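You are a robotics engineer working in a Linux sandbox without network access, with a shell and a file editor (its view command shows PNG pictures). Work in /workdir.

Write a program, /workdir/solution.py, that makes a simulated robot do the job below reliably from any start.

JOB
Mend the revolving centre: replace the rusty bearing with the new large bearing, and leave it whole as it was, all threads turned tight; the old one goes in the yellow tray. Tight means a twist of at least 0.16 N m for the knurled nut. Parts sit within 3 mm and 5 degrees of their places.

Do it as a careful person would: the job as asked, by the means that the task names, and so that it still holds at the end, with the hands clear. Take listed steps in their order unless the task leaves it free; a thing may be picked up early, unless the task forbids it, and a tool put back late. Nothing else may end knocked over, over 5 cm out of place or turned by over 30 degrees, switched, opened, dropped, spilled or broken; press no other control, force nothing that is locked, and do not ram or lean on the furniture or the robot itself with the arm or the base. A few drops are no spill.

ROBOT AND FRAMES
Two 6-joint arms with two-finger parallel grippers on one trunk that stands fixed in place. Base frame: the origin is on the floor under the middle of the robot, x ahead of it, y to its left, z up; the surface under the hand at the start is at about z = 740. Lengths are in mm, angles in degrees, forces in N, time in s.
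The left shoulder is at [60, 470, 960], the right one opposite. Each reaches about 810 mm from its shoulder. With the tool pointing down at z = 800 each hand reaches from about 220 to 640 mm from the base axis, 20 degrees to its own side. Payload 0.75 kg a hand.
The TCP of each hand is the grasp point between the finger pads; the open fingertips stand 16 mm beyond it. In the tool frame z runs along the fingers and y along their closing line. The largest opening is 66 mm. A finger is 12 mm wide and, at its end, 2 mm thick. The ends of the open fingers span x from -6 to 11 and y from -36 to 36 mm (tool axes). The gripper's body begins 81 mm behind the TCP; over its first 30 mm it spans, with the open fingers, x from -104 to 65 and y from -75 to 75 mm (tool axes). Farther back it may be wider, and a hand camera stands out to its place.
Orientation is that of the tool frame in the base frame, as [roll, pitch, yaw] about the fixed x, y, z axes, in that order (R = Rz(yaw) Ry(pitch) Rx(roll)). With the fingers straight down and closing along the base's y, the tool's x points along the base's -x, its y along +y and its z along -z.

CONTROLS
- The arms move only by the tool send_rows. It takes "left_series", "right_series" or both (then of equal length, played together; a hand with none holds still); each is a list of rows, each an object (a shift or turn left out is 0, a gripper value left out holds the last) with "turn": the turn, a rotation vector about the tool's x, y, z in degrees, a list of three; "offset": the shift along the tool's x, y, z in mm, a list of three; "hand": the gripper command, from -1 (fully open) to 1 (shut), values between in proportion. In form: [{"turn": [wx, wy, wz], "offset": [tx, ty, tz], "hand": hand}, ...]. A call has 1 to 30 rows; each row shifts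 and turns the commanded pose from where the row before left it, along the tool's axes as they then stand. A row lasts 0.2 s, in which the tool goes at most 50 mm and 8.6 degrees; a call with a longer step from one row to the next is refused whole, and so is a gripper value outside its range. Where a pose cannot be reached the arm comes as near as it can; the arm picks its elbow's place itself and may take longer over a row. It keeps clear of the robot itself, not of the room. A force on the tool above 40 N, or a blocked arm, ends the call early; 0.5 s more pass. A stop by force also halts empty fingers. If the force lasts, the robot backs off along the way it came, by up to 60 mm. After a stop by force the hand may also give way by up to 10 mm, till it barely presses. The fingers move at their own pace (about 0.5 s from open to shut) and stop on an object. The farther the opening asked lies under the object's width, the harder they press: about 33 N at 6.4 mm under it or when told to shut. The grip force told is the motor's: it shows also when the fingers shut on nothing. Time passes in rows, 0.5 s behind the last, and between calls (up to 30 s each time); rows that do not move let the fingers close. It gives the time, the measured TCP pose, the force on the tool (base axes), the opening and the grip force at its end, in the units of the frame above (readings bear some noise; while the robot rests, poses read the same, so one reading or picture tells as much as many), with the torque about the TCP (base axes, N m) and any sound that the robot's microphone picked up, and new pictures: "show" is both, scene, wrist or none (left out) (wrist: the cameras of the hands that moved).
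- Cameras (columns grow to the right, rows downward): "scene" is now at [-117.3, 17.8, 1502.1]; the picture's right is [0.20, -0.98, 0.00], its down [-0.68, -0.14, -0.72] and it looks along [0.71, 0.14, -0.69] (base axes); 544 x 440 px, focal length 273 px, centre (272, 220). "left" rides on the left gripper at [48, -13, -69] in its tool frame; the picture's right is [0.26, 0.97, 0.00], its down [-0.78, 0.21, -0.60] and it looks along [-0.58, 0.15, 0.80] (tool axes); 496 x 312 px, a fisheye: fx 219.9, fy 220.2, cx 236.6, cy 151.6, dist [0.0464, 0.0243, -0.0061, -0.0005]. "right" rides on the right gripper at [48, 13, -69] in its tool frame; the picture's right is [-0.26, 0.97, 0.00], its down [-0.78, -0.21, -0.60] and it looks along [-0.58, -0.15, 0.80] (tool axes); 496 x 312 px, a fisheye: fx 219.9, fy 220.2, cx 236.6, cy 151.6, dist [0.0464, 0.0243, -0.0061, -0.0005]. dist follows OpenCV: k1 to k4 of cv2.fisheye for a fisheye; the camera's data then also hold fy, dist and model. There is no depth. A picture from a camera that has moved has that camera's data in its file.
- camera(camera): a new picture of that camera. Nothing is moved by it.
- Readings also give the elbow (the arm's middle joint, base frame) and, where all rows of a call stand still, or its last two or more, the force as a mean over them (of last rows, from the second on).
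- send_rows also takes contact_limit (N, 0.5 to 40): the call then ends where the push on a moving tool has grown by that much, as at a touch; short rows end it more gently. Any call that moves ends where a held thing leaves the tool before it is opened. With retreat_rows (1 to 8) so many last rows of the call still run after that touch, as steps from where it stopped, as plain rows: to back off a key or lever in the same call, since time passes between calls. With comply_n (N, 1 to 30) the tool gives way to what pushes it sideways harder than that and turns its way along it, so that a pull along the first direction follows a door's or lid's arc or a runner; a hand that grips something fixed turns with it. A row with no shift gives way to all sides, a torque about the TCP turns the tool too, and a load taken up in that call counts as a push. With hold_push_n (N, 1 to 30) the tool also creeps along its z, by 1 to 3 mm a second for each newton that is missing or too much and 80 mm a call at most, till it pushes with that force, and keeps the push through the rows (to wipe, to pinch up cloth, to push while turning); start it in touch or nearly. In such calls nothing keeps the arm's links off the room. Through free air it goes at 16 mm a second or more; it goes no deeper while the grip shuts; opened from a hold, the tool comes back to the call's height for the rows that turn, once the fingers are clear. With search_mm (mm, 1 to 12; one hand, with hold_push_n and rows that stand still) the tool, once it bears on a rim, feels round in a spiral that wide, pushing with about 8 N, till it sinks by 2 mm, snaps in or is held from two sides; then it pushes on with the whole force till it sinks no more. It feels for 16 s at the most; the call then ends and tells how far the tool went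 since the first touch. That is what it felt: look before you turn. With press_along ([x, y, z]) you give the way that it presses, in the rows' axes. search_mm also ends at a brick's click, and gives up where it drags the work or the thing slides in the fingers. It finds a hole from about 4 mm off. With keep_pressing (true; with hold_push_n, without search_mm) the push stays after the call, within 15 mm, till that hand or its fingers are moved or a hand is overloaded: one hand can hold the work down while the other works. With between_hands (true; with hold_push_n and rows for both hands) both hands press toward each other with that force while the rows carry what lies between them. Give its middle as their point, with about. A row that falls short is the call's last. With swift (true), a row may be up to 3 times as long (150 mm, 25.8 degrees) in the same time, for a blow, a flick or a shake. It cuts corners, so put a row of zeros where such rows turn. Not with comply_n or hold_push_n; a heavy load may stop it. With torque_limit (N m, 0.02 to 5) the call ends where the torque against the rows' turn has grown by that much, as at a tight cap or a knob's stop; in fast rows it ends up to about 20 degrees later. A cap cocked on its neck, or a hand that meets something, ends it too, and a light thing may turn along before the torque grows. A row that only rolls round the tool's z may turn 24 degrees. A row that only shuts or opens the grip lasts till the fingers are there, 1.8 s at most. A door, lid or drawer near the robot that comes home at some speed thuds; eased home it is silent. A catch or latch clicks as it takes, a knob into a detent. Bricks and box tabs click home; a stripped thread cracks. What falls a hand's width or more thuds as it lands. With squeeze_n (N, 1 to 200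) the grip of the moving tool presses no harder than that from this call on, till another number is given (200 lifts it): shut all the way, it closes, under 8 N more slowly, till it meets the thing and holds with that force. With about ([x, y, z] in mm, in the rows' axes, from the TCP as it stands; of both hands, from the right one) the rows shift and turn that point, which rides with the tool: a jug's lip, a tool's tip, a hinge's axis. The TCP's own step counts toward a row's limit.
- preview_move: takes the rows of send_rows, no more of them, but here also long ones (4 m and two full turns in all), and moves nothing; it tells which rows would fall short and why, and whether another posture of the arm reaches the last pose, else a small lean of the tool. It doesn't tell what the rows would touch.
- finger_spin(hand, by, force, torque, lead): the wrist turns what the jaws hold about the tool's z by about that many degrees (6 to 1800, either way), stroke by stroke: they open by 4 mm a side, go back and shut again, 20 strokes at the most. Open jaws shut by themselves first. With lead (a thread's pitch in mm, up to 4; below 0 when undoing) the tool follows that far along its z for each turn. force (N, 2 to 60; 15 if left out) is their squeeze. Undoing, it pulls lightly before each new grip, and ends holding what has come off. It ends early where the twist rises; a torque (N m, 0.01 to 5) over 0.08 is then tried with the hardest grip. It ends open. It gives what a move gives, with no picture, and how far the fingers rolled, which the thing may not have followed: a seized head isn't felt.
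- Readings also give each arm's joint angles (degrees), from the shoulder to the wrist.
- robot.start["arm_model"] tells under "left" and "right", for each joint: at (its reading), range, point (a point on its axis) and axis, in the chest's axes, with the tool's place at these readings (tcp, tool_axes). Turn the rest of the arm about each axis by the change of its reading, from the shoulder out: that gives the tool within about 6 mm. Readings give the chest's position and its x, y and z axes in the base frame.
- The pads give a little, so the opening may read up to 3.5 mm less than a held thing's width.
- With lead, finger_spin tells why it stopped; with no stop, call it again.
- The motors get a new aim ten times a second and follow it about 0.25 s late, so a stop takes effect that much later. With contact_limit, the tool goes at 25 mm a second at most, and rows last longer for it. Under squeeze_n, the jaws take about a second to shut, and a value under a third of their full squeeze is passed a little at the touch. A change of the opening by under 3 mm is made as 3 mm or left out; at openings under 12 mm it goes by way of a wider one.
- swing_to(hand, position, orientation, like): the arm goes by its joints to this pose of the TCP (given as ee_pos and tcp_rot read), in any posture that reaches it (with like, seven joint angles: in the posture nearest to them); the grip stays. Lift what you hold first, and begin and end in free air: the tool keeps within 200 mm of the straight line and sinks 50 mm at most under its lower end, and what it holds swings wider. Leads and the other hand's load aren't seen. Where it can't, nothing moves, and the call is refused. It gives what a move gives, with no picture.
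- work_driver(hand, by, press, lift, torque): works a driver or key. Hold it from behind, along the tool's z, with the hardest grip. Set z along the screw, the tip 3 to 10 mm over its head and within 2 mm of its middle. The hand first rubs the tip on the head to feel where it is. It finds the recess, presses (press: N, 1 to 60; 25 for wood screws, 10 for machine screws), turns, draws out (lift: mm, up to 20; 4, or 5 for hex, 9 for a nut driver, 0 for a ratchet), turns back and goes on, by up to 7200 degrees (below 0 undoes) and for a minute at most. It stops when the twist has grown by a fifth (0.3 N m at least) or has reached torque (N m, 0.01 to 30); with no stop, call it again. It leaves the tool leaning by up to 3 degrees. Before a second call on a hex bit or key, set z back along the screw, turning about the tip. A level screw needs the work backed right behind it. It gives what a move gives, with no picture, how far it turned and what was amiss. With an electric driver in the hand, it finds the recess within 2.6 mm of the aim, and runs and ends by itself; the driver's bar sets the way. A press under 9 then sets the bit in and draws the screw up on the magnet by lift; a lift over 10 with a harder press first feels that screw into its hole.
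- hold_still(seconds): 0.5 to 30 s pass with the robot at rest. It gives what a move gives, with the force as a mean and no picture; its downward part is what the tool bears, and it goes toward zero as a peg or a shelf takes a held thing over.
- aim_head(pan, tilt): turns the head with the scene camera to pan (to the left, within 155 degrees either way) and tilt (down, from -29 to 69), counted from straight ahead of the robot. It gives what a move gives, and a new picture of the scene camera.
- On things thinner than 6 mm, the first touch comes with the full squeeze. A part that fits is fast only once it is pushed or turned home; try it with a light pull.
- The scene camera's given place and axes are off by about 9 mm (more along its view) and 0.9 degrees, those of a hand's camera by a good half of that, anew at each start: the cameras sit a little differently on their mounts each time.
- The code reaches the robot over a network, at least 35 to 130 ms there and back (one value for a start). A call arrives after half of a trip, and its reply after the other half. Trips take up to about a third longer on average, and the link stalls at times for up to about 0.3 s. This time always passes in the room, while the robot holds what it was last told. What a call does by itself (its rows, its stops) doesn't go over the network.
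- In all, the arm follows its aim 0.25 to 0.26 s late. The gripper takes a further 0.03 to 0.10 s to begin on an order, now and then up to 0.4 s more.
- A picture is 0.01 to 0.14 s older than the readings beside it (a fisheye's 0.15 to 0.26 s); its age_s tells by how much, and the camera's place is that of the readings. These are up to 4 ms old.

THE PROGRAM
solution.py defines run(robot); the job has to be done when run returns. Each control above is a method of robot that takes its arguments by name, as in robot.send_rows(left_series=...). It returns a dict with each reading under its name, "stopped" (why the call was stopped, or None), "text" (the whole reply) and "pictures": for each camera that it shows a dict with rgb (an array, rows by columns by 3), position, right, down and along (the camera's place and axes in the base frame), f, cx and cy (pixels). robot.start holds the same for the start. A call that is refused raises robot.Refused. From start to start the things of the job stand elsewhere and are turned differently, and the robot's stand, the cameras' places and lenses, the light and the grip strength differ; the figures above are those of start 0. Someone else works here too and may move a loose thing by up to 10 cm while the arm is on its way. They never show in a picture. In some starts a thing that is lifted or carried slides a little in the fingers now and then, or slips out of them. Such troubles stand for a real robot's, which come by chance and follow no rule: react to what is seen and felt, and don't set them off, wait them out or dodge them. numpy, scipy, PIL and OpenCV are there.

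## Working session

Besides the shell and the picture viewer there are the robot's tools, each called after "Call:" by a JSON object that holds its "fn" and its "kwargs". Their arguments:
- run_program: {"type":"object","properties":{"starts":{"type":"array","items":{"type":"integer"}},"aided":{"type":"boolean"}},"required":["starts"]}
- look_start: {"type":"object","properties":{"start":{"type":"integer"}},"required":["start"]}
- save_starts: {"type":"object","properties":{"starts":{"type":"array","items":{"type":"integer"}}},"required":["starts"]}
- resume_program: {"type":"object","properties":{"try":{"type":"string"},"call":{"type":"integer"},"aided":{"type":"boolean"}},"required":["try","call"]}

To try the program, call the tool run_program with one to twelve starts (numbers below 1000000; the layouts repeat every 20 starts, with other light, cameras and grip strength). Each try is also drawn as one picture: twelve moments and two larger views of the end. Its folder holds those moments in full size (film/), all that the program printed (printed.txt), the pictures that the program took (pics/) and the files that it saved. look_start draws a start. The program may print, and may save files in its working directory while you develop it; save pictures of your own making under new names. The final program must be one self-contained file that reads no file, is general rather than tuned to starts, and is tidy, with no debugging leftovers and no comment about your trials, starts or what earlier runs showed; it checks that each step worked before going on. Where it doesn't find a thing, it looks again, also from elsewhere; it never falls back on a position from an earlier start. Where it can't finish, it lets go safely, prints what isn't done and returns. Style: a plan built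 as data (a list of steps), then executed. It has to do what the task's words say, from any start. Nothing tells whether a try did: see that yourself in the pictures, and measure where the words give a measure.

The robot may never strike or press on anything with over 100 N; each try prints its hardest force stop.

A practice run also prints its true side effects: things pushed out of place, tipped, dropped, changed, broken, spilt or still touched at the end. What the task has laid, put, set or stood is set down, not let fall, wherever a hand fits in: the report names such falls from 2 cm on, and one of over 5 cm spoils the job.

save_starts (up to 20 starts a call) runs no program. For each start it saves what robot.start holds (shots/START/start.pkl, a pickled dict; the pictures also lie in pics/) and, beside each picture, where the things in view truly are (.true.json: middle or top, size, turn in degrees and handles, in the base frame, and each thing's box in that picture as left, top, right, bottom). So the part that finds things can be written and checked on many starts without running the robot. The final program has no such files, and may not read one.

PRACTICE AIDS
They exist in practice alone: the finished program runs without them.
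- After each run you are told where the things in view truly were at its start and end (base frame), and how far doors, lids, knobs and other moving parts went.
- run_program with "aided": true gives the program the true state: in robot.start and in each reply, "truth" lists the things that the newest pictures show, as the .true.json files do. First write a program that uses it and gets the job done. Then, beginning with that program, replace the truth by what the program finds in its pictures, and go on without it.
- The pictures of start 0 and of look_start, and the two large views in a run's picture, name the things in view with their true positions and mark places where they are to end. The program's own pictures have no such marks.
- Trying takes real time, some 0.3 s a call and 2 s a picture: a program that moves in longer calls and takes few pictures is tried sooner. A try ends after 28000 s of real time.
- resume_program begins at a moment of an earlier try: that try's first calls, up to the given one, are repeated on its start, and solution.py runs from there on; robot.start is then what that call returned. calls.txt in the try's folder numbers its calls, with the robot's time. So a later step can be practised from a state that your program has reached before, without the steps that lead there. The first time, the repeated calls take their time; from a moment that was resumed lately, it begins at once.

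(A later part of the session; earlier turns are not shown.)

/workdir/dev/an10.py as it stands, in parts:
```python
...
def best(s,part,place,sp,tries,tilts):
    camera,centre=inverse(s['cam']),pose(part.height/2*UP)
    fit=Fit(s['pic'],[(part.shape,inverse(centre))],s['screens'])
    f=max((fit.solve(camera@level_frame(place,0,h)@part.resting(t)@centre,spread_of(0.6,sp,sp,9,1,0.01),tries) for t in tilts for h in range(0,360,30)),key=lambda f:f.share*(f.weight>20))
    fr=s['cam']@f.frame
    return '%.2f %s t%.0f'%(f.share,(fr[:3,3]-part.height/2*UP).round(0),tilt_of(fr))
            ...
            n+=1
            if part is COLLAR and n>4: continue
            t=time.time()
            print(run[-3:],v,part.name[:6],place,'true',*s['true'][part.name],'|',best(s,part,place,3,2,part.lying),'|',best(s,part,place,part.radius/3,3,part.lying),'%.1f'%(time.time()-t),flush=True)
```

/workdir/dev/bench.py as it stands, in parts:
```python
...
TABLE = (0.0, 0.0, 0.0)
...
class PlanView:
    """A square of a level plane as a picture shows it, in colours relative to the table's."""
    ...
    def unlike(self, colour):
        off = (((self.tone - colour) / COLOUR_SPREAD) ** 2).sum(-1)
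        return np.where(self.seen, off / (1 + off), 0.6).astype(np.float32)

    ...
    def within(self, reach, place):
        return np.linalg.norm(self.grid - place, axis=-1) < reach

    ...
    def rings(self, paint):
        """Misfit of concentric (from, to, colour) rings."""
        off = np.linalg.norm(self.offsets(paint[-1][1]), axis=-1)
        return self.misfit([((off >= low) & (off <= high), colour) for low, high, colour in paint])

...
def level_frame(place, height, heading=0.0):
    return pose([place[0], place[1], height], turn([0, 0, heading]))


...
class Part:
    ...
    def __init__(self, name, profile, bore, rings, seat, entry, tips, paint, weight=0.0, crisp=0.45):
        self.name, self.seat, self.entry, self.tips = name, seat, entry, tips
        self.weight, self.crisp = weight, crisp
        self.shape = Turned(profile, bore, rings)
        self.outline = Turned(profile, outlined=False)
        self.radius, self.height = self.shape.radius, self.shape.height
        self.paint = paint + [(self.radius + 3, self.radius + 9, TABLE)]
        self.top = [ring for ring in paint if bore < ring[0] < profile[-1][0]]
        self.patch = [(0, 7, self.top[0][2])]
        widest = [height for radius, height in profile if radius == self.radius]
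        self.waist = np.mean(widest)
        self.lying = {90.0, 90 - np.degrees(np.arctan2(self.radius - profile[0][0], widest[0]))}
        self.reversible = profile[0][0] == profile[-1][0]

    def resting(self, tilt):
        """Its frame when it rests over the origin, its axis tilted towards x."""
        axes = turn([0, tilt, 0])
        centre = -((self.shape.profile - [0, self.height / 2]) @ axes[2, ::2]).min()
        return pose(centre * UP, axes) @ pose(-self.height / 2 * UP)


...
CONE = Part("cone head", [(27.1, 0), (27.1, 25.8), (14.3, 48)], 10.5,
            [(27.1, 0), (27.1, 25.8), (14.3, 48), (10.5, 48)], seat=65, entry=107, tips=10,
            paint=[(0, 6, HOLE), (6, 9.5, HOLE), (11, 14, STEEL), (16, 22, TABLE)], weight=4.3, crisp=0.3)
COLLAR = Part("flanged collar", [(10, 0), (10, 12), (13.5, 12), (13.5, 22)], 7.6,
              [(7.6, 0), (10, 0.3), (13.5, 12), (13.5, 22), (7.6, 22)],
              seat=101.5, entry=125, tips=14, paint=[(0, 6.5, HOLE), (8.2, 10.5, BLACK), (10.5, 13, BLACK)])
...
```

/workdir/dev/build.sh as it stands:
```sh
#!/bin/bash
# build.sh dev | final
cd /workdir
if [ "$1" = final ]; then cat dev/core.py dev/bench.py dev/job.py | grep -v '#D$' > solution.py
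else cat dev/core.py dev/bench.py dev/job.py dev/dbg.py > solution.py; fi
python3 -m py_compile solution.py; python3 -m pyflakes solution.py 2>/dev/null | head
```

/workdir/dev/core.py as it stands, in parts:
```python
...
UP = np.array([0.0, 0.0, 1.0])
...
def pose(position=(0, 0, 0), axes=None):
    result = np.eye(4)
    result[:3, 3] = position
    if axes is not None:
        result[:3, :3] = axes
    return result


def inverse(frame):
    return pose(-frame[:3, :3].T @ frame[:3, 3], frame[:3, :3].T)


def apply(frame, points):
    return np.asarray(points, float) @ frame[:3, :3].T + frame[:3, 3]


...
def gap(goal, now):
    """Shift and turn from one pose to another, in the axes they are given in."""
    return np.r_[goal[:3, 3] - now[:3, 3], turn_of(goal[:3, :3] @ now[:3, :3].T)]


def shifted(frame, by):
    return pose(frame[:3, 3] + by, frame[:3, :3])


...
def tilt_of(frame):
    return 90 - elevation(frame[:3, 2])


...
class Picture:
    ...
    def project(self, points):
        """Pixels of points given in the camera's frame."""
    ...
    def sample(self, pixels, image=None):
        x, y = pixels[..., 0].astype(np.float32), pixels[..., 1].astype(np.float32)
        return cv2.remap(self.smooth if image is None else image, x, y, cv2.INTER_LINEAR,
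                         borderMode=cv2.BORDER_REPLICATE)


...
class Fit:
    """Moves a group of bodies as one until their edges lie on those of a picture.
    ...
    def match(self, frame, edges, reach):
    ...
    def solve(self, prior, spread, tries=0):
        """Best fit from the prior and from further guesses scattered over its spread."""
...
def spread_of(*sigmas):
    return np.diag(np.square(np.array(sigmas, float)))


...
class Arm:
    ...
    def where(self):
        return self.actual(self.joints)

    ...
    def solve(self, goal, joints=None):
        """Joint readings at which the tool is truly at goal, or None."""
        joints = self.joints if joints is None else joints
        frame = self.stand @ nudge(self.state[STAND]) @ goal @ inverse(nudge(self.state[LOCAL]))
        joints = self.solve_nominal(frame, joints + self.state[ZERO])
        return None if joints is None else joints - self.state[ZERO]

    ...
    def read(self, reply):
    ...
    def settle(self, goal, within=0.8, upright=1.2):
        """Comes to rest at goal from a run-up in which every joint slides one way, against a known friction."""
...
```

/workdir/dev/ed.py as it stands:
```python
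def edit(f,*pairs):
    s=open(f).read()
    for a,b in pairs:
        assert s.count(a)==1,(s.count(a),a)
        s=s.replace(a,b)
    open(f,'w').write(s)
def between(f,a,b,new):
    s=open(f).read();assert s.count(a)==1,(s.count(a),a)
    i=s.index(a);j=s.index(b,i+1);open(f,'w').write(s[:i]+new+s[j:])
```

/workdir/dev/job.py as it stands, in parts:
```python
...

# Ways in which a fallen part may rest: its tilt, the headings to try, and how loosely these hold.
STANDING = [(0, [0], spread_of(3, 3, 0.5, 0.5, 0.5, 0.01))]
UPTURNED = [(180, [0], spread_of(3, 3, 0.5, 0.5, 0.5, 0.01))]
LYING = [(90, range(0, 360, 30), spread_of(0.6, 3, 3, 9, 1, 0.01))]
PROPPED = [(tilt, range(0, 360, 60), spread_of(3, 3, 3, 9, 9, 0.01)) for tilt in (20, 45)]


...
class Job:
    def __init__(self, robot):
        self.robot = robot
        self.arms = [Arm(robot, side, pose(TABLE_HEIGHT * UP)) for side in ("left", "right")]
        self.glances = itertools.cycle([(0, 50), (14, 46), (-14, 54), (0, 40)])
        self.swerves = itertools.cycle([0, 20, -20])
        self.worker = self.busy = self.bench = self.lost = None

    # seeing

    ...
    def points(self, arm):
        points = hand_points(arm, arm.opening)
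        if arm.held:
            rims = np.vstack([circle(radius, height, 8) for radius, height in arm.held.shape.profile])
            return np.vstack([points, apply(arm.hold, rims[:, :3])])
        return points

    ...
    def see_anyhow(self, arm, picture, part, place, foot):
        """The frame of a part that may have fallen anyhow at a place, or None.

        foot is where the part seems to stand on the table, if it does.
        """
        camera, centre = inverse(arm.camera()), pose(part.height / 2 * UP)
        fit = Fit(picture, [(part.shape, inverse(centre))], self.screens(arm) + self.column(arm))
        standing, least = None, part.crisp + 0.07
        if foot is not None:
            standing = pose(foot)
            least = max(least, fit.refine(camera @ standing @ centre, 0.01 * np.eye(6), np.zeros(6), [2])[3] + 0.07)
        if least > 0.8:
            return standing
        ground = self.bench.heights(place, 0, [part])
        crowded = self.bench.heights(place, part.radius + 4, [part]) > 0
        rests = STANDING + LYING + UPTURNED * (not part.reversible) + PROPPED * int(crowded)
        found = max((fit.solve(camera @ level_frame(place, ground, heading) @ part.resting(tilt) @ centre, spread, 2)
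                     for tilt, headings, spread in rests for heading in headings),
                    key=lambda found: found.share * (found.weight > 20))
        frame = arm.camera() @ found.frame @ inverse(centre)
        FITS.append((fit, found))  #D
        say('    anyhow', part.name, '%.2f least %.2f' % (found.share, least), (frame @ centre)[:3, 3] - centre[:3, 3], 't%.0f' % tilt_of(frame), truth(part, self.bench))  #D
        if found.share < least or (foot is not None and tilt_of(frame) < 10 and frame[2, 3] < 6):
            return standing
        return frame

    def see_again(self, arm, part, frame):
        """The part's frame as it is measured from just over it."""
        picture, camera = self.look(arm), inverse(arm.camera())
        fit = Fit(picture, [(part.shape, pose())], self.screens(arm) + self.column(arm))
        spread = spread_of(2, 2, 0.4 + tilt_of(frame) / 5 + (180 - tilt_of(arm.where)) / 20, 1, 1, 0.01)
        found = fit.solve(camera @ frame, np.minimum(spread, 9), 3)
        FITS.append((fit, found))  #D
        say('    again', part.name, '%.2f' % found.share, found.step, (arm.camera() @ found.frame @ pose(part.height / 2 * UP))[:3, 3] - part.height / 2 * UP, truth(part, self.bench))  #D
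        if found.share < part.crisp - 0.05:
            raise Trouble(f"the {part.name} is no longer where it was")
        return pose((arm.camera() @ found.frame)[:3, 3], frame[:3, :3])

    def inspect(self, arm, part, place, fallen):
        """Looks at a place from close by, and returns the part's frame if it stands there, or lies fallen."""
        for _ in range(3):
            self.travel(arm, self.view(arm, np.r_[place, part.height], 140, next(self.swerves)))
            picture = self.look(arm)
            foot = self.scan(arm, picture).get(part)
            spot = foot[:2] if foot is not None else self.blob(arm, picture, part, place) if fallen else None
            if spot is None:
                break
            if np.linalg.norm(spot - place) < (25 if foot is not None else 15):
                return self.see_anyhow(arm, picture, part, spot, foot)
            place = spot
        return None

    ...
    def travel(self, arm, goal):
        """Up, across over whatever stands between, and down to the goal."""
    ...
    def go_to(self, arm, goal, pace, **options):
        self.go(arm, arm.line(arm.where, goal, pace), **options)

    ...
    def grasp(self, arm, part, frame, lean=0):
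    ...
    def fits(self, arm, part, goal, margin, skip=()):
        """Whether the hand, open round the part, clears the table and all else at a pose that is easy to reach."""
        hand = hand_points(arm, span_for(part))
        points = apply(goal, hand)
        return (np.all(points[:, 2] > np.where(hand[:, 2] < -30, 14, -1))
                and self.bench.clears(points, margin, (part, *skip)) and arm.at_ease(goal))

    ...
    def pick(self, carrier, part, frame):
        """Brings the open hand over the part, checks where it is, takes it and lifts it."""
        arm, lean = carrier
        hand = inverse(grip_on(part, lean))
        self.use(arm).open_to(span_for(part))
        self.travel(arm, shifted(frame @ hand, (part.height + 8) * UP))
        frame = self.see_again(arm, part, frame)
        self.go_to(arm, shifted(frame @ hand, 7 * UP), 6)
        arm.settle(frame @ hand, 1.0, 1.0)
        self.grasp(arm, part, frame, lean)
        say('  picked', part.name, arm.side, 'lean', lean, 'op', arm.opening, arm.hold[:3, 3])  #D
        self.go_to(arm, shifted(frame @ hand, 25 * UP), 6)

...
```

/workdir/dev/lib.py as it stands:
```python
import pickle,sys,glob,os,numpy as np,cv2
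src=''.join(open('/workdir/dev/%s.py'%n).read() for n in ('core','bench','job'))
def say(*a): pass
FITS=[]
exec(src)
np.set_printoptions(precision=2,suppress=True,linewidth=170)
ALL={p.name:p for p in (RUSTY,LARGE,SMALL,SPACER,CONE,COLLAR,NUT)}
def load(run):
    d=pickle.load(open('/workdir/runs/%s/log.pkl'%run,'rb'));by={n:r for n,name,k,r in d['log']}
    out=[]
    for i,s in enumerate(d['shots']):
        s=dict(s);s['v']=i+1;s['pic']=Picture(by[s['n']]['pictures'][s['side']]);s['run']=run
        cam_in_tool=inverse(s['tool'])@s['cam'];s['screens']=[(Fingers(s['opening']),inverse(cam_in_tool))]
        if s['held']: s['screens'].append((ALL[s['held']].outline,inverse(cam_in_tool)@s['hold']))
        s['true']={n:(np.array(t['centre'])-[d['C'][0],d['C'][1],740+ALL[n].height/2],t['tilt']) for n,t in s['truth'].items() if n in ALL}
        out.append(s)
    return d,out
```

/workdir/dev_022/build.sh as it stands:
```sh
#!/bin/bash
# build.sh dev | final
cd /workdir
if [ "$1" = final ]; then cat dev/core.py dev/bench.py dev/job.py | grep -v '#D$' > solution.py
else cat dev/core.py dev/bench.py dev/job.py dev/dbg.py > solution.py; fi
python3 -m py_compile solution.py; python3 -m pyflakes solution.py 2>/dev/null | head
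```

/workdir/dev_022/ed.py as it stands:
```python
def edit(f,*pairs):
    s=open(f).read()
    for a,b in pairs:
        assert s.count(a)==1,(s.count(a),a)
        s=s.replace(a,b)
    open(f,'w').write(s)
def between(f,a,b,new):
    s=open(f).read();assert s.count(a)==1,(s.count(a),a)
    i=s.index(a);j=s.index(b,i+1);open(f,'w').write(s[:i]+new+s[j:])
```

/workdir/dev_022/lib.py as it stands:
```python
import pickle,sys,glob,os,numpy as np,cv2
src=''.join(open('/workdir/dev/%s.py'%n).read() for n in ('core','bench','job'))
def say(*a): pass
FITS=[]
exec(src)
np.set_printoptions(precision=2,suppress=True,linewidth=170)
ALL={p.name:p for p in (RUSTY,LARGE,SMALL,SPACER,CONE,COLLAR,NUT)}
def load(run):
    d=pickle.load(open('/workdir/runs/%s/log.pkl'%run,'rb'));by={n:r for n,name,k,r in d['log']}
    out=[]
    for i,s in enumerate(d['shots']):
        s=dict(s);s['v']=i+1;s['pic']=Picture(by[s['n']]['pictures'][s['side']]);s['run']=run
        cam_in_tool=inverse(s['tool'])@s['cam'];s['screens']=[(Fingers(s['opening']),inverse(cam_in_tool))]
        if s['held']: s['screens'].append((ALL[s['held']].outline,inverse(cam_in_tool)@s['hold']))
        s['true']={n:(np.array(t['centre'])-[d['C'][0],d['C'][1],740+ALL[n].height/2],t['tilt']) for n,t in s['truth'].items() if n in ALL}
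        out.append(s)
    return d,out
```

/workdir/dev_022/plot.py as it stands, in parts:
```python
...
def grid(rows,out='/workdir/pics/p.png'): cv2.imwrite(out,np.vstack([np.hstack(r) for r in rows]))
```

```bash
cd /workdir; sed -i 's/spread_of(0.6,sp,sp,9,1,0.01)/spread_of(0.6,*sp,9,1,0.01)/; s/best(s,part,place,3,2,part.lying)/best(s,part,place,(part.radius\/4,part.height\/3),3,part.lying)/; s/best(s,part,place,part.radius\/3,3,part.lying)/best(s,part,place,(part.radius\/3,part.height\/4),5,part.lying)/; s/if part is COLLAR and n>4/if part is COLLAR and n>1/' dev/an10.py; python3 dev/an10.py
```

```text
100 32 flange [-151.   27.] true [-150.   24.    1.] 74 | 0.62 [-150.   26.    2.] t74 | 0.62 [-150.   25.    2.] t74 4.5
109 31 flange [-100. -107.] true [ -96. -104.    3.] 92 | 0.59 [ -96. -105.    2.] t91 | 0.59 [ -96. -105.    2.] t91 4.2
109 42 knurle [ -30. -120.] true [ -33. -114.    7.] 90 | 0.83 [ -33. -114.    7.] t90 | 0.83 [ -33. -114.    7.] t90 1.5
109 45 knurle [ -17. -101.] true [ -20. -102.    7.] 90 | 0.78 [ -19. -102.    7.] t89 | 0.82 [ -20. -103.    7.] t89 1.4
109 58 cone h [  66. -148.] true [  51. -137.    3.] 90 | 0.38 [  58. -131.    3.] t91 | 0.37 [  52. -127.    3.] t91 1.8
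109 59 cone h [  41. -132.] true [  51. -137.    3.] 90 | 0.45 [  54. -134.    3.] t90 | 0.60 [  52. -137.    3.] t90 1.9
109 60 cone h [  65. -139.] true [  51. -137.    3.] 90 | 0.45 [  57. -131.    3.] t88 | 0.44 [  57. -131.    3.] t88 1.8
109 61 cone h [  63. -136.] true [  51. -137.    3.] 90 | 0.39 [  60. -129.    3.] t89 | 0.40 [  61. -130.    3.] t89 1.9
109 62 cone h [  37. -129.] true [  51. -137.    3.] 90 | 0.65 [  52. -137.    3.] t91 | 0.54 [  50. -139.    3.] t91 1.9
109 63 cone h [  65. -139.] true [  51. -137.    3.] 90 | 0.45 [  58. -131.    3.] t87 | 0.46 [  58. -131.    3.] t87 1.9
109 70 cone h [  48. -126.] true [  51. -137.    3.] 90 | 0.39 [  54. -133.    3.] t89 | 0.39 [  54. -133.    3.] t89 1.8
109 71 cone h [  64. -139.] true [  51. -137.    3.] 90 | 0.43 [  51. -126.    3.] t92 | 0.43 [  51. -126.    3.] t92 1.8
109 74 cone h [  63.9 -138.8] true [  51. -137.    3.] 90 | 0.41 [  60. -127.    3.] t88 | 0.41 [  60. -127.    3.] t88 1.8
109 90 brass  [-142.  -41.] true [-141.   -40.     4.5] 90 | 0.67 [-141.  -42.    4.] t89 | 0.67 [-141.  -42.    4.] t89 1.8
109 100 small  [-154.  -54.] true [-160.   -56.    11.5] 90 | 0.49 [-158.  -58.   11.] t93 | 0.48 [-158.  -58.   11.] t93 1.8
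109 111 small  [-154.3  -50. ] true [-160.   -56.    11.5] 90 | 0.72 [-157.  -53.   11.] t89 | 0.74 [-157.  -53.   11.] t89 1.8
109 114 small  [-154.  -53.] true [-160.   -56.    11.5] 90 | 0.68 [-156.  -52.   11.] t92 | 0.69 [-156.  -52.   11.] t92 1.8
109 117 small  [-154.  -55.] true [-160.   -56.    11.5] 90 | 0.44 [-157.  -51.   11.] t90 | 0.44 [-157.  -50.   11.] t90 1.8
109 129 small  [-150.2  -54.2] true [-160.   -56.    11.5] 90 | 0.45 [-157.  -51.   11.] t89 | 0.44 [-157.  -51.   11.] t89 1.8
109 137 small  [-156.  -50.] true [-160.   -56.    11.5] 90 | 0.61 [-159.  -54.   11.] t87 | 0.61 [-158.  -54.   11.] t89 1.9
112 32 flange [-99. 123.] true [-102.  120.    1.] 74 | 0.63 [-99. 122.   2.] t74 | 0.63 [-99. 122.   2.] t74 4.3
```

```bash
cd /workdir; python3 - <<'E'
exec(open('/workdir/dev/lib.py').read())
d,S=load('026_start109')
ims=[]
for v,name in ((58,'cone head'),(60,'cone head'),(100,'small bearing'),(117,'small bearing')):
    s=S[v-1];p=s['true'][name][0]
    view=PlanView(s['pic'],s['cam'],p,70,20,0.5,s['screens'])
    pts=apply(inverse(s['cam']),np.dstack([view.grid,np.full(view.grid.shape[:2],20)]))
    rgb=s['pic'].sample(s['pic'].project(pts)).astype(np.uint8)
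    m=(view.unlike(TABLE)*255).astype(np.uint8)
    ims.append(np.vstack([rgb,np.dstack([m]*3)]))
cv2.imwrite('pics/m.png',np.hstack(ims)[:,:,::-1])
E
```

```text
(no output)
```

View /workdir/pics/m.png

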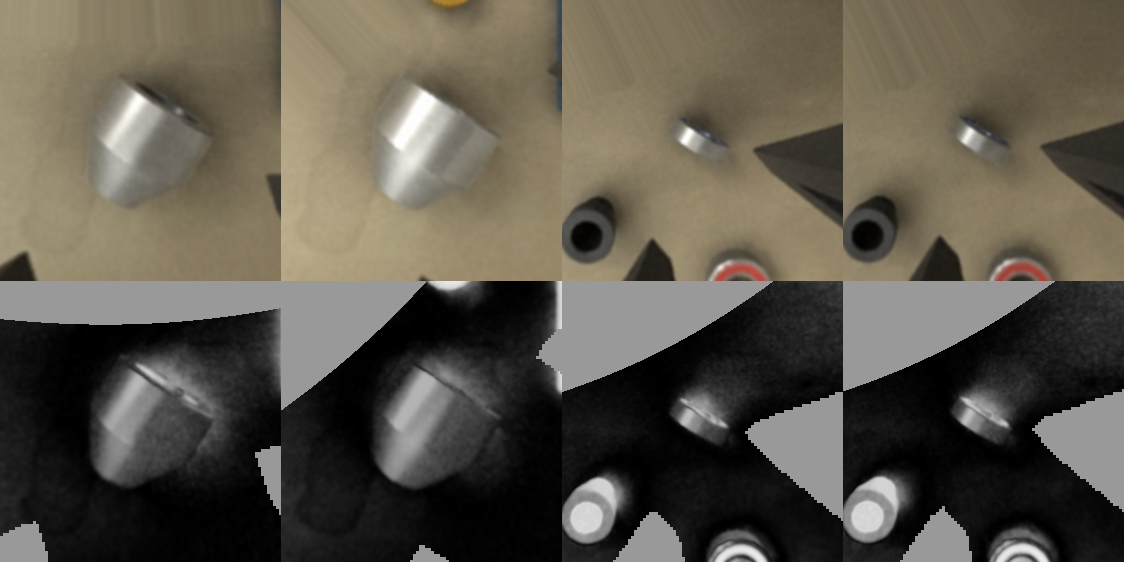

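```bash
cd /workdir; python3 - <<'E'
import sys;sys.path.insert(0,'dev')
from ed import *
edit('dev/bench.py',
("self.patch = [(0, 7, self.top[0][2])]","self.patch = [(0, max(7, 0.45 * self.height), self.top[0][2])]"))
edit('dev/job.py',
('''# Ways in which a fallen part may rest: its tilt, the headings to try, and how loosely these hold.
STANDING = [(0, [0], spread_of(3, 3, 0.5, 0.5, 0.5, 0.01))]
UPTURNED = [(180, [0], spread_of(3, 3, 0.5, 0.5, 0.5, 0.01))]
LYING = [(90, range(0, 360, 30), spread_of(0.6, 3, 3, 9, 1, 0.01))]
PROPPED = [(tilt, range(0, 360, 60), spread_of(3, 3, 3, 9, 9, 0.01)) for tilt in (20, 45)]
''','''# Ways in which a fallen part may rest: the headings to try, and how loosely they hold.
ON_END = [0], spread_of(3, 3, 0.5, 0.5, 0.5, 0.01)
LYING = range(0, 360, 30), spread_of(0.6, 4, 4, 9, 1, 0.01)
PROPPED = range(0, 360, 60), spread_of(3, 3, 3, 9, 9, 0.01)
'''),
('''        rests = STANDING + LYING + UPTURNED * (not part.reversible) + PROPPED * int(crowded)
        found = max((fit.solve(camera @ level_frame(place, ground, heading) @ part.resting(tilt) @ centre, spread, 2)
                     for tilt, headings, spread in rests for heading in headings),
''','''        rests = [(0, ON_END)] + [(180, ON_END)] * (not part.reversible) + [(tilt, LYING) for tilt in part.lying]
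        if crowded:
            rests, least = rests + [(20, PROPPED), (45, PROPPED)], max(least, part.crisp + 0.17)
        found = max((fit.solve(camera @ level_frame(place, ground, heading) @ part.resting(tilt) @ centre, spread, 3)
                     for tilt, (headings, spread) in rests for heading in headings),
'''),
("if found.share < part.crisp - 0.05:","if found.share < 0.8 * part.crisp:"),
('''        for _ in range(3):
            self.travel(arm, self.view(arm, np.r_[place, part.height], 140, next(self.swerves)))''',
'''        for near in (15, 20, 40):
            self.travel(arm, self.view(arm, np.r_[place, part.height], 140, next(self.swerves)))'''),
("< (25 if foot is not None else 15):","< near + 10 * (foot is not None):"),
('''        return (np.all(points[:, 2] > np.where(hand[:, 2] < -30, 14, -1))
''','''        fresh = all(np.abs(gap(goal, failed)).max() > 15 for failed in self.failed_grips)
        return (fresh and np.all(points[:, 2] > np.where(hand[:, 2] < -30, 14, -1))
'''),
('''        self.go_to(arm, shifted(frame @ hand, 7 * UP), 6)
        arm.settle(frame @ hand, 1.0, 1.0)
        self.grasp(arm, part, frame, lean)
''','''        self.failed_grips.append(frame @ hand)
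        self.go_to(arm, shifted(frame @ hand, 7 * UP), 6)
        arm.settle(frame @ hand, 1.0, 1.0)
        self.grasp(arm, part, frame, lean)
        self.failed_grips.clear()
'''),
('''        self.worker = self.busy = self.bench = self.lost = None
''','''        self.worker = self.busy = self.bench = self.lost = None
        self.failed_grips = []
'''))
E
cat > dev/an10.py <<'E'
exec(open('/workdir/dev/lib.py').read())
import time,re
def best(s,part,place,sp,tries,tilts):
    camera,centre=inverse(s['cam']),pose(part.height/2*UP)
    fit=Fit(s['pic'],[(part.shape,inverse(centre))],s['screens'])
    f=max((fit.solve(camera@level_frame(place,0,h)@part.resting(t)@centre,spread_of(0.6,*sp,9,1,0.01),tries) for t in tilts for h in range(0,360,30)),key=lambda f:f.share*(f.weight>20))
    fr=s['cam']@f.frame
    return '%.2f %s t%.0f'%(f.share,(fr[:3,3]-part.height/2*UP).round(0),tilt_of(fr))
for run in ('026_start100','026_start109'):
    d,S=load(run);v=0;n=0
    for l in open('/workdir/runs/%s/log.txt'%run):
        m=re.match(r'   v(\d+)',l)
        if m: v=int(m.group(1))
        m=re.match(r'    blob (.*) (\d\.\d\d) \[(.*)\]',l)
        if m and v<=len(S):
            part=ALL[m.group(1)];place=np.array(m.group(3).split(),float);s=S[v-1]
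            if part.name not in s['true'] or np.linalg.norm(s['true'][part.name][0][:2]-place)>35 or part not in (CONE,COLLAR): continue
            n+=1
            if part is COLLAR and n>2: continue
            view=PlanView(s['pic'],s['cam'],place,100,0.8*part.height,1.0,s['screens'])
            mis,place=view.best(np.minimum(view.rings(part.paint),view.rings(part.patch)+0.1)+~view.within(35,place))
            print(run[-3:],v,part.name[:6],'%.2f'%mis,place,'true',*s['true'][part.name],'|',best(s,part,place,(4,4),3,part.lying),flush=True)
E
python3 dev/an10.py
```

```text
100 32 flange 0.21 [-151.   27.] true [-150.   24.    1.] 74 | 0.62 [-150.   25.    2.] t74
100 33 flange 0.21 [-152.   27.] true [-150.   24.    1.] 74 | 0.69 [-149.   26.    1.] t74
109 31 flange 0.23 [ -94. -102.] true [ -96. -104.    3.] 92 | 0.59 [ -96. -105.    2.] t91
109 32 flange 0.23 [ -95. -104.] true [ -96. -104.    3.] 92 | 0.61 [ -96. -104.    2.] t91
109 58 cone h 0.29 [  50. -139.] true [  51. -137.    3.] 90 | 0.53 [  52. -137.    3.] t89
109 59 cone h 0.31 [  51. -139.] true [  51. -137.    3.] 90 | 0.61 [  52. -137.    3.] t90
109 60 cone h 0.29 [  53. -140.] true [  51. -137.    3.] 90 | 0.55 [  53. -138.    3.] t88
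109 61 cone h 0.35 [  55. -139.] true [  51. -137.    3.] 90 | 0.36 [  49. -138.    3.] t90
109 62 cone h 0.30 [  51. -140.] true [  51. -137.    3.] 90 | 0.65 [  52. -137.    3.] t91
109 63 cone h 0.29 [  53. -140.] true [  51. -137.    3.] 90 | 0.45 [  58. -132.    3.] t87
109 70 cone h 0.29 [  53. -139.] true [  51. -137.    3.] 90 | 0.55 [  52. -137.    3.] t90
109 71 cone h 0.30 [  52. -140.] true [  51. -137.    3.] 90 | 0.53 [  52. -137.    3.] t90
109 74 cone h 0.29 [  51.9 -139.8] true [  51. -137.    3.] 90 | 0.56 [  53. -138.    3.] t88
```

```bash
cd /workdir; mv dev/plan.txt dev/plan_knock.txt; bash dev/build.sh dev; (python3 dev/mock.py 20 21 22 23 24 25 26 27 28 29 | cut -c1-60 &  python3 dev/mock.py fall 21 32 | cut -c1-150; wait)
echo 'PLAN[:3]+[("knock",knock,COLLAR,180),("stand",stand,COLLAR),("knock",knock,NUT,90),("stand",stand,NUT),PLAN[3],("knock",knock,CONE,90),("stand",stand,CONE)]' > dev/plan.txt
```

```text
21 fla 180 [-67. 186.] cpu1 PICK fla l lean140 j45 [-55.  51.] fla>l[-62 112] PICK fla l lean50 j45 [30. 80.] fla>l[-62 112]
21 fla 90 [-87. 152.] cpu1 PICK fla l lean90 j45 [15. 42.] fla>l[-62 112] PICK fla l lean50 j45 [18. 92.] fla>l[-62 112]
21 fla 90 [-107.  141.] cpu1 PICK fla l lean90 j45 [-0. 39.] fla>l[-62 112] PICK fla l lean50 j45 [18. 92.] fla>l[-62 112]
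21 knu 90 [-80. -42.] cpu0 FAIL no hand gets at the fallen knurled nut
21 fla 180 [-135.   -7.] cpu9 PICK fla l lean140 j45 [64. 44.] fla>l[-110   64] PICK fla l lean50 j45 [37. 70.] fla>l[-110   64]
21 fla 90 [-118.   56.] cpu5 PICK fla l lean50 j45 [22. 89.] fla>l[-110   64]
21 fla 90 [ 32. 123.] cpu9 PICK fla l lean90 j45 [-0. 55.] fla>l[-110   64] PICK fla l lean50 j45 [37. 70.] fla>l[-110   64]
21 knu 90 [-119.  -35.] cpu1 PICK knu l lean90 j45 [11. 43.] knu>l[-62 112] PICK knu l lean50 j45 [18. 92.] knu>l[-62 112]
32 fla 180 [-66. -48.] cpu2 PICK fla l lean180 j45 [-0. 61.] fla>l[-60 112] PICK fla l lean140 j45 [ 16. 100.] fla>l[-60 112] PICK fla l lean50 j45 [2
32 fla 90 [-9. 92.] cpu1 PICK fla l lean100 j45 [28. 53.] fla>l[-60 112] PICK fla l lean50 j45 [ 15. 104.] fla>l[-60 112]
32 fla 90 [-171.   68.] cpu1 PICK fla l lean90 j45 [-0. 40.] fla>l[-60 112] PICK fla l lean50 j45 [ 15. 104.] fla>l[-60 112]
32 knu 90 [-166.  100.] cpu1 PICK knu l lean50 j45 [-10.  89.] knu>l[-124   48]
32 fla 180 [-68. 131.] cpu1 PICK fla l lean140 j45 [-53.  54.] fla>l[-92 112] PICK fla l lean50 j45 [30. 81.] fla>l[-92 112]
32 fla 90 [  0. 111.] cpu1 PICK fla l lean90 j45 [ 5. 73.] fla>l[-92 112] PICK fla l lean50 j45 [ -0. 103.] fla>l[-92 112]
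32 fla 90 [-138.  145.] cpu1 PICK fla l lean50 j45 [43. 60.] fla>l[-92 112]
32 knu 90 [-162.  159.] cpu1 PICK knu l lean50 j45 [-13.  84.] knu>l[-124   48]
20 t832 cpu15 elbow24 j5 32 knu>l[-104   72] fla>l[-56 120] 
21 t668 cpu6 elbow25 j5 27 knu>l[-110   64] fla>l[-62 112] c
22 t714 cpu7 elbow25 j5 31 knu>l[-106   68] fla>l[-58 116] c
23 t665 cpu6 elbow25 j5 26 knu>l[-98  78] fla>l[-50 126] con
24 t612 cpu9 elbow25 j5 27 knu>l[-108   88] fla>l[-44 120] c
25 t796 cpu11 elbow24 j5 30 knu>l[-108   82] fla>l[-60 130] 
26 t792 cpu8 elbow24 j5 33 knu>l[-94  88] fla>l[-46 136] con
27 t750 cpu7 elbow24 j5 29 knu>l[-98 104] fla>l[-162   72] c
28 t685 cpu8 elbow24 j5 26 knu>l[-108   74] fla>l[-60 122] c
29 t783 cpu11 elbow24 j5 31 knu>r[ -98 -104] fla>r[ -34 -136
```

```bash
cd /workdir; bash dev/build.sh dev; ls dev/*.txt
```

```text
dev/plan.txt
dev/plan_knock.txt
dev/resume.txt
```

Call:
{"fn": "run_program", "kwargs": {"starts": [100,104,112,103], "aided": true}}

```text
start 100: the program ran to its end; ended at 683 s after 379 calls; force stops 0; side effects: none; picture: runs/027_start100/film.png
truly, at the start (base frame, mm): large bearing middle [541.0, 14.0, 745.0], turned 93.0 degrees; cone head middle [530.0, 140.0, 829.0], turned -90.0 degrees; flanged collar middle [530.0, 140.0, 852.0], turned -90.0 degrees; knurled nut middle [530.0, 140.0, 871.0], turned -90.0 degrees; scrap tray top [451.0, -113.0, 744.0], turned -55.0 degrees; yellow tray middle [451.0, -113.0, 752.0], turned -55.0 degrees; leaflet middle [713.0, 226.0, 873.0], turned -96.0 degrees
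truly, at the end (base frame, mm): large bearing middle [541.0, 14.0, 745.0], turned 93.0 degrees; brass spacer middle [530.0, 140.0, 825.0], turned -90.0 degrees; small bearing middle [530.0, 140.0, 837.0], turned -90.0 degrees; cone head middle [493.0, 266.0, 764.0], turned 154.0 degrees; flanged collar middle [393.0, 150.0, 751.0], turned -9.0 degrees; knurled nut middle [428.0, 218.0, 747.0], turned -137.0 degrees; rusty bearing middle [530.0, 140.0, 813.0], turned -90.0 degrees; scrap tray top [451.0, -113.0, 744.0], turned -55.0 degrees

start 104: the program ran to its end; ended at 831 s after 449 calls; force stops 0; side effects: none; picture: runs/027_start104/film.png
truly, at the start (base frame, mm): large bearing middle [364.0, 157.0, 745.0], turned -43.0 degrees; cone head middle [430.0, 140.0, 829.0], turned -90.0 degrees; flanged collar middle [430.0, 140.0, 852.0], turned -90.0 degrees; knurled nut middle [430.0, 140.0, 871.0], turned -90.0 degrees; scrap tray top [374.0, -47.0, 744.0], turned -109.0 degrees; yellow tray middle [374.0, -47.0, 752.0], turned -109.0 degrees; leaflet middle [741.0, 22.0, 873.0], turned -101.0 degrees
truly, at the end (base frame, mm): large bearing middle [364.0, 157.0, 745.0], turned -43.0 degrees; brass spacer middle [430.0, 140.0, 825.0], turned -90.0 degrees; small bearing middle [430.0, 140.0, 837.0], turned -90.0 degrees; cone head middle [420.0, 277.0, 764.0], turned -113.0 degrees; flanged collar middle [293.0, 185.0, 751.0], turned -171.0 degrees; knurled nut middle [342.0, 230.0, 747.0], turned 31.0 degrees; rusty bearing middle [430.0, 140.0, 813.0], turned -90.0 degrees; scrap tray top [374.0, -47.0, 744.0], turned -109.0 degrees
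knock: the arm was stopped: a row fell short
stand: the flanged collar is not to be found
knock: the cone head has left the fingers

start 112: the program ran to its end; ended at 725 s after 398 calls; force stops 0; side effects: none; picture: runs/027_start112/film.png
truly, at the start (base frame, mm): large bearing middle [552.0, 65.0, 745.0], turned -41.0 degrees; cone head middle [530.0, 190.0, 829.0], turned -90.0 degrees; flanged collar middle [530.0, 190.0, 852.0], turned -90.0 degrees; knurled nut middle [530.0, 190.0, 871.0], turned -90.0 degrees; scrap tray top [426.0, 53.0, 744.0], turned 6.0 degrees; yellow tray middle [426.0, 53.0, 752.0], turned 6.0 degrees
truly, at the end (base frame, mm): large bearing middle [552.0, 65.0, 745.0], turned -41.0 degrees; brass spacer middle [530.0, 190.0, 825.0], turned -90.0 degrees; small bearing middle [530.0, 190.0, 837.0], turned -90.0 degrees; cone head middle [347.0, 284.0, 764.0], turned -91.0 degrees; flanged collar middle [427.0, 306.0, 751.0], turned -137.0 degrees; knurled nut middle [412.0, 239.0, 747.0], turned -13.0 degrees; rusty bearing middle [530.0, 190.0, 813.0], turned -90.0 degrees; scrap tray top [426.0, 53.0, 744.0], turned 6.0 degrees
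knock: the knurled nut has left the fingers

start 103: the program ran to its end; ended at 748 s after 401 calls; force stops 0; side effects: none; picture: runs/027_start103/film.png
truly, at the start (base frame, mm): large bearing middle [481.0, 33.0, 745.0], turned -147.0 degrees; cone head middle [480.0, 140.0, 829.0], turned -90.0 degrees; flanged collar middle [480.0, 140.0, 852.0], turned -90.0 degrees; knurled nut middle [480.0, 140.0, 871.0], turned -90.0 degrees; scrap tray top [328.0, -17.0, 744.0], turned 9.0 degrees; yellow tray middle [328.0, -17.0, 752.0], turned 9.0 degrees; leaflet middle [704.0, 113.0, 873.0], turned -106.0 degrees
truly, at the end (base frame, mm): large bearing middle [481.0, 33.0, 745.0], turned -147.0 degrees; brass spacer middle [480.0, 140.0, 825.0], turned -90.0 degrees; small bearing middle [480.0, 140.0, 837.0], turned -90.0 degrees; cone head middle [332.0, 156.0, 764.0], turned 127.0 degrees; flanged collar middle [425.0, 268.0, 751.0], turned -158.0 degrees; knurled nut middle [378.0, 221.0, 747.0], turned 16.0 degrees; rusty bearing middle [480.0, 140.0, 813.0], turned -90.0 degrees; scrap tray top [328.0, -17.0, 744.0], turned 9.0 degrees
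knock: the arm was stopped: a row fell short
```

```bash
cd /workdir; for s in 100 104 112 103; do echo == $s; grep -n "TROUBLE\|STOOD\|KNOCK\|MISS\|anyhow\|STOP\|GRIP\|picked" runs/027_start$s/log.txt | cut -c1-140 | head -40; done
```

```text
== 100
84:  picked flanged collar left lean 50 op 25.7 [16.1  0.  22.3]
92:KNOCKED flanged collar 90
96:  picked flanged collar left lean 140 op 25.6 [11.9  0.   1.5]
104:KNOCKED flanged collar 180
109:    anyhow flanged collar 0.71 least 0.55 [-136.4   15.1   -0.2] t180 None
113:  picked flanged collar left lean 140 op 25.7 [12.2  0.   1.5]
135:    anyhow flanged collar 0.59 least 0.52 [-138.9   20.9    1.5] t75 [-138.   19.    1.] t75
139:  picked flanged collar left lean 40 op 25.6 [16.2  0.  25.9]
150:STOOD flanged collar [-137.   10.    0.] t0
160:  picked knurled nut left lean 50 op 26.8 [10.   0.  17.2]
167:KNOCKED knurled nut 90
178:    anyhow knurled nut 0.83 least 0.52 [-107.5   88.4    6.7] t90 [-107.   87.    7.] t90
182:  picked knurled nut left lean 50 op 26.6 [10.6  0.  16.5]
194:    anyhow knurled nut 0.71 least 0.78 [-102.5   79.3   -0.3] t0 [-102.   78.    0.] t0
195:STOOD knurled nut [-102.   78.    0.] t0
216:    anyhow cone head 0.57 least 0.64 [-38.9 126.7   0.1] t0 [-39. 126.   0.] t0
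220:  picked cone head left lean 50 op 53.3 [13.   0.  19.6]
226:KNOCKED cone head 90
244:    anyhow cone head 0.47 least 0.37 [-39.2 131.9   2.8] t89 [-38. 128.   3.] t90
248:  picked cone head left lean 50 op 53.3 [12.8  0.  19.7]
258:    anyhow cone head 0.59 least 0.66 [-37.3 127.    0. ] t0 [-37. 126.   0.] t0
259:STOOD cone head [-37. 126.   0.] t0
== 104
73:    STOP a row fell short [ 1. -2.  0.]
74:TROUBLE knock the arm was stopped: a row fell short
83:  picked flanged collar left lean 50 op 25.7 [16.6  0.  22.3]
91:KNOCKED flanged collar 90
95:  picked flanged collar left lean 140 op 25.6 [12.  0.  1.]
103:KNOCKED flanged collar 180
118:    anyhow flanged collar 0.63 least 0.52 [-143.1   40.1   -0.2] t180 None
122:  picked flanged collar left lean 140 op 25.7 [12.3  0.   2.8]
142:    anyhow flanged collar 0.51 least 0.52 [-144.    41.4    2.3] t90 [-143.   43.    2.] t90
158:    anyhow flanged collar 0.49 least 0.52 [-143.4   41.5    2.4] t90 [-143.   43.    2.] t90
177:TROUBLE stand the flanged collar is not to be found
191:    anyhow flanged collar 0.61 least 0.52 [-144.2   41.2    2.3] t91 [-143.   43.    2.] t90
195:  picked flanged collar left lean 50 op 25.6 [17.3  0.  21.3]
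207:STOOD flanged collar [-137.   45.    0.] t0
215:  picked knurled nut left lean 50 op 26.4 [10.9  0.  15.6]
222:KNOCKED knurled nut 90
235:    anyhow knurled nut 0.83 least 0.52 [-92.7  90.8   6.9] t90 [-90.  92.   7.] t90
239:  picked knurled nut left lean 50 op 26.6 [11.2  0.  17.6]
250:STOOD knurled nut [-88.  90.   0.] t0
272:    anyhow cone head 0.42 least 0.49 [-10.8 136.9   0.1] t0 [ -8. 137.   0.] t0
276:  picked cone head left lean 50 op 53.8 [13.9  0.  18.9]
277:    STOP stopped in row 23 (left hand): the held thing left the tool; the commanded pose is now the measured one [-0. -0. -2.]
278:    GRIP cone head 0.0 [-12.3 141.   81.7]
279:TROUBLE knock the cone head has left the fingers
299:    anyhow cone head 0.43 least 0.50 [-46.7 161.6  -0. ] t0 [-43. 162.   0.] t0
306:    anyhow cone head 0.56 least 0.63 [-46.4 161.8   0.1] t0 [-43. 162.   0.] t0
310:  picked cone head left lean 50 op 53.3 [14.   0.  18.4]
317:KNOCKED cone head 90
336:    anyhow cone head 0.38 least 0.37 [-19.3 129.7   2.9] t90 [-17. 129.   2.] t90
340:  picked cone head left lean 50 op 52.9 [13.3  0.  18.8]
352:    anyhow cone head 0.49 least 0.56 [-12.8 136.8   0.1] t0 [-10. 137.   0.] t0
353:STOOD cone head [-10. 137.   0.] t0
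== 112
79:  picked flanged collar left lean 50 op 25.5 [15.7  0.  22.4]
86:KNOCKED flanged collar 90
90:  picked flanged collar left lean 140 op 25.5 [12.3  0.   1.4]
97:KNOCKED flanged collar 180
102:    anyhow flanged collar 0.73 least 0.60 [-101.8  115.6   -0.2] t180 [-105.  113.    0.] t180
106:  picked flanged collar left lean 140 op 25.8 [12.   0.   0.9]
121:    anyhow flanged collar 0.62 least 0.52 [-105.4  122.4    1.4] t74 [-109.  120.    1.] t74
125:  picked flanged collar left lean 30 op 25.5 [12.5  0.  27.8]
135:STOOD flanged collar [-103.  116.    0.] t0
141:    anyhow knurled nut 0.67 least 0.74 [-113.1   51.1   -0.2] t0 [-115.   49.    0.] t0
145:  picked knurled nut left lean 50 op 26.7 [10.7  0.  17.2]
146:    STOP stopped in row 20 (left hand): the held thing left the tool; the commanded pose is now the measured one [ 0.  0. -1.]
147:    GRIP knurled nut 0.0 [-117.6   56.4   42.1]
148:TROUBLE knock the knurled nut has left the fingers
158:  picked knurled nut left lean 50 op 26.7 [11.1  0.  17.2]
165:KNOCKED knurled nut 90
176:    anyhow knurled nut 0.81 least 0.52 [-122.6   56.8    6.7] t90 [-124.   54.    7.] t90
180:  picked knurled nut left lean 50 op 26.7 [11.7  0.  17.4]
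190:STOOD knurled nut [-118.   49.    0.] t0
218:    anyhow cone head 0.67 least 0.74 [-176.    98.2   -0.1] t0 [-179.   94.    0.] t0
222:  picked cone head left lean 50 op 53.9 [13.2  0.  19.5]
229:KNOCKED cone head 90
244:    anyhow cone head 0.49 least 0.37 [-183.1   96.7    3. ] t90 [-184.   94.    3.] t90
248:  picked cone head left lean 50 op 53.4 [13.7  0.  19. ]
263:    anyhow cone head 0.65 least 0.72 [-179.8   98.8   -0.1] t0 [-183.   94.    0.] t0
264:STOOD cone head [-183.   94.    0.] t0
== 103
77:  picked flanged collar left lean 50 op 25.7 [16.2  0.  21.3]
83:KNOCKED flanged collar 90
87:  picked flanged collar left lean 140 op 25.7 [10.8  0.   1.2]
94:KNOCKED flanged collar 180
98:    anyhow flanged collar 0.75 least 0.59 [-54.7 127.9  -0.2] t180 None
102:  picked flanged collar left lean 140 op 25.8 [11.8  0.   1.8]
118:    anyhow flanged collar 0.59 least 0.52 [-61.4 128.2   1.7] t77 [-64. 127.   1.] t75
122:  picked flanged collar left lean 40 op 25.7 [16.5  0.  25.6]
130:STOOD flanged collar [-55. 128.   0.] t0
137:    anyhow knurled nut 0.73 least 0.79 [-99.3  76.5  -0.2] t0 [-101.   76.    0.] t0
141:  picked knurled nut left lean 50 op 26.9 [ 9.8  0.  17.3]
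148:KNOCKED knurled nut 90
158:    anyhow knurled nut 0.83 least 0.52 [-116.    83.2    7. ] t89 [-117.   82.    7.] t90
162:  picked knurled nut left lean 50 op 26.4 [10.4  0.  17.6]
174:    anyhow knurled nut 0.67 least 0.73 [-100.7   81.4   -0.2] t0 [-102.   81.    0.] t180
175:STOOD knurled nut [-102.   81.    0.] t180
205:    anyhow cone head 0.65 least 0.72 [-149.5   13.9    0.1] t0 [-150.   12.    0.] t0
208:    STOP a row fell short [ 1. -3. -1.]
209:TROUBLE knock the arm was stopped: a row fell short
218:    anyhow cone head 0.62 least 0.69 [-149.6   13.7   -0. ] t0 [-150.   12.    0.] t0
222:  picked cone head left lean 50 op 53.4 [13.5  0.  20.1]
232:KNOCKED cone head 90
252:    anyhow cone head 0.51 least 0.37 [-156.4   10.6    2.3] t90 [-157.    9.    2.] t90
256:  picked cone head left lean 50 op 52.9 [13.9  0.  19.7]
274:    anyhow cone head 0.66 least 0.73 [-148.4   17.     0. ] t0 [-148.   16.    0.] t0
275:STOOD cone head [-148.   16.    0.] t0
```

```bash
cd /workdir; rm dev/plan.txt; python3 - <<'E'
import sys;sys.path.insert(0,'dev')
from ed import *
edit('dev/job.py',("standing, least = None, part.crisp + 0.07","standing, least = None, part.crisp + 0.03"))
E
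bash dev/build.sh dev; ls dev/*.txt
cat > dev/sum.sh <<'E'
#!/bin/bash
# sum.sh RUN : one line per start + troubles
for d in /workdir/runs/$1_*; do echo "${d##*_} $(grep '^END' $d/log.txt) inj$(grep -c INJECT $d/log.txt) $(grep -h 'TROUBLE\|Traceback' $d/log.txt | cut -c9-70 | head -${2:-6} | tr '\n' '|')"; done
E
chmod +x dev/sum.sh
```

```text
dev/plan_knock.txt
dev/resume.txt
```

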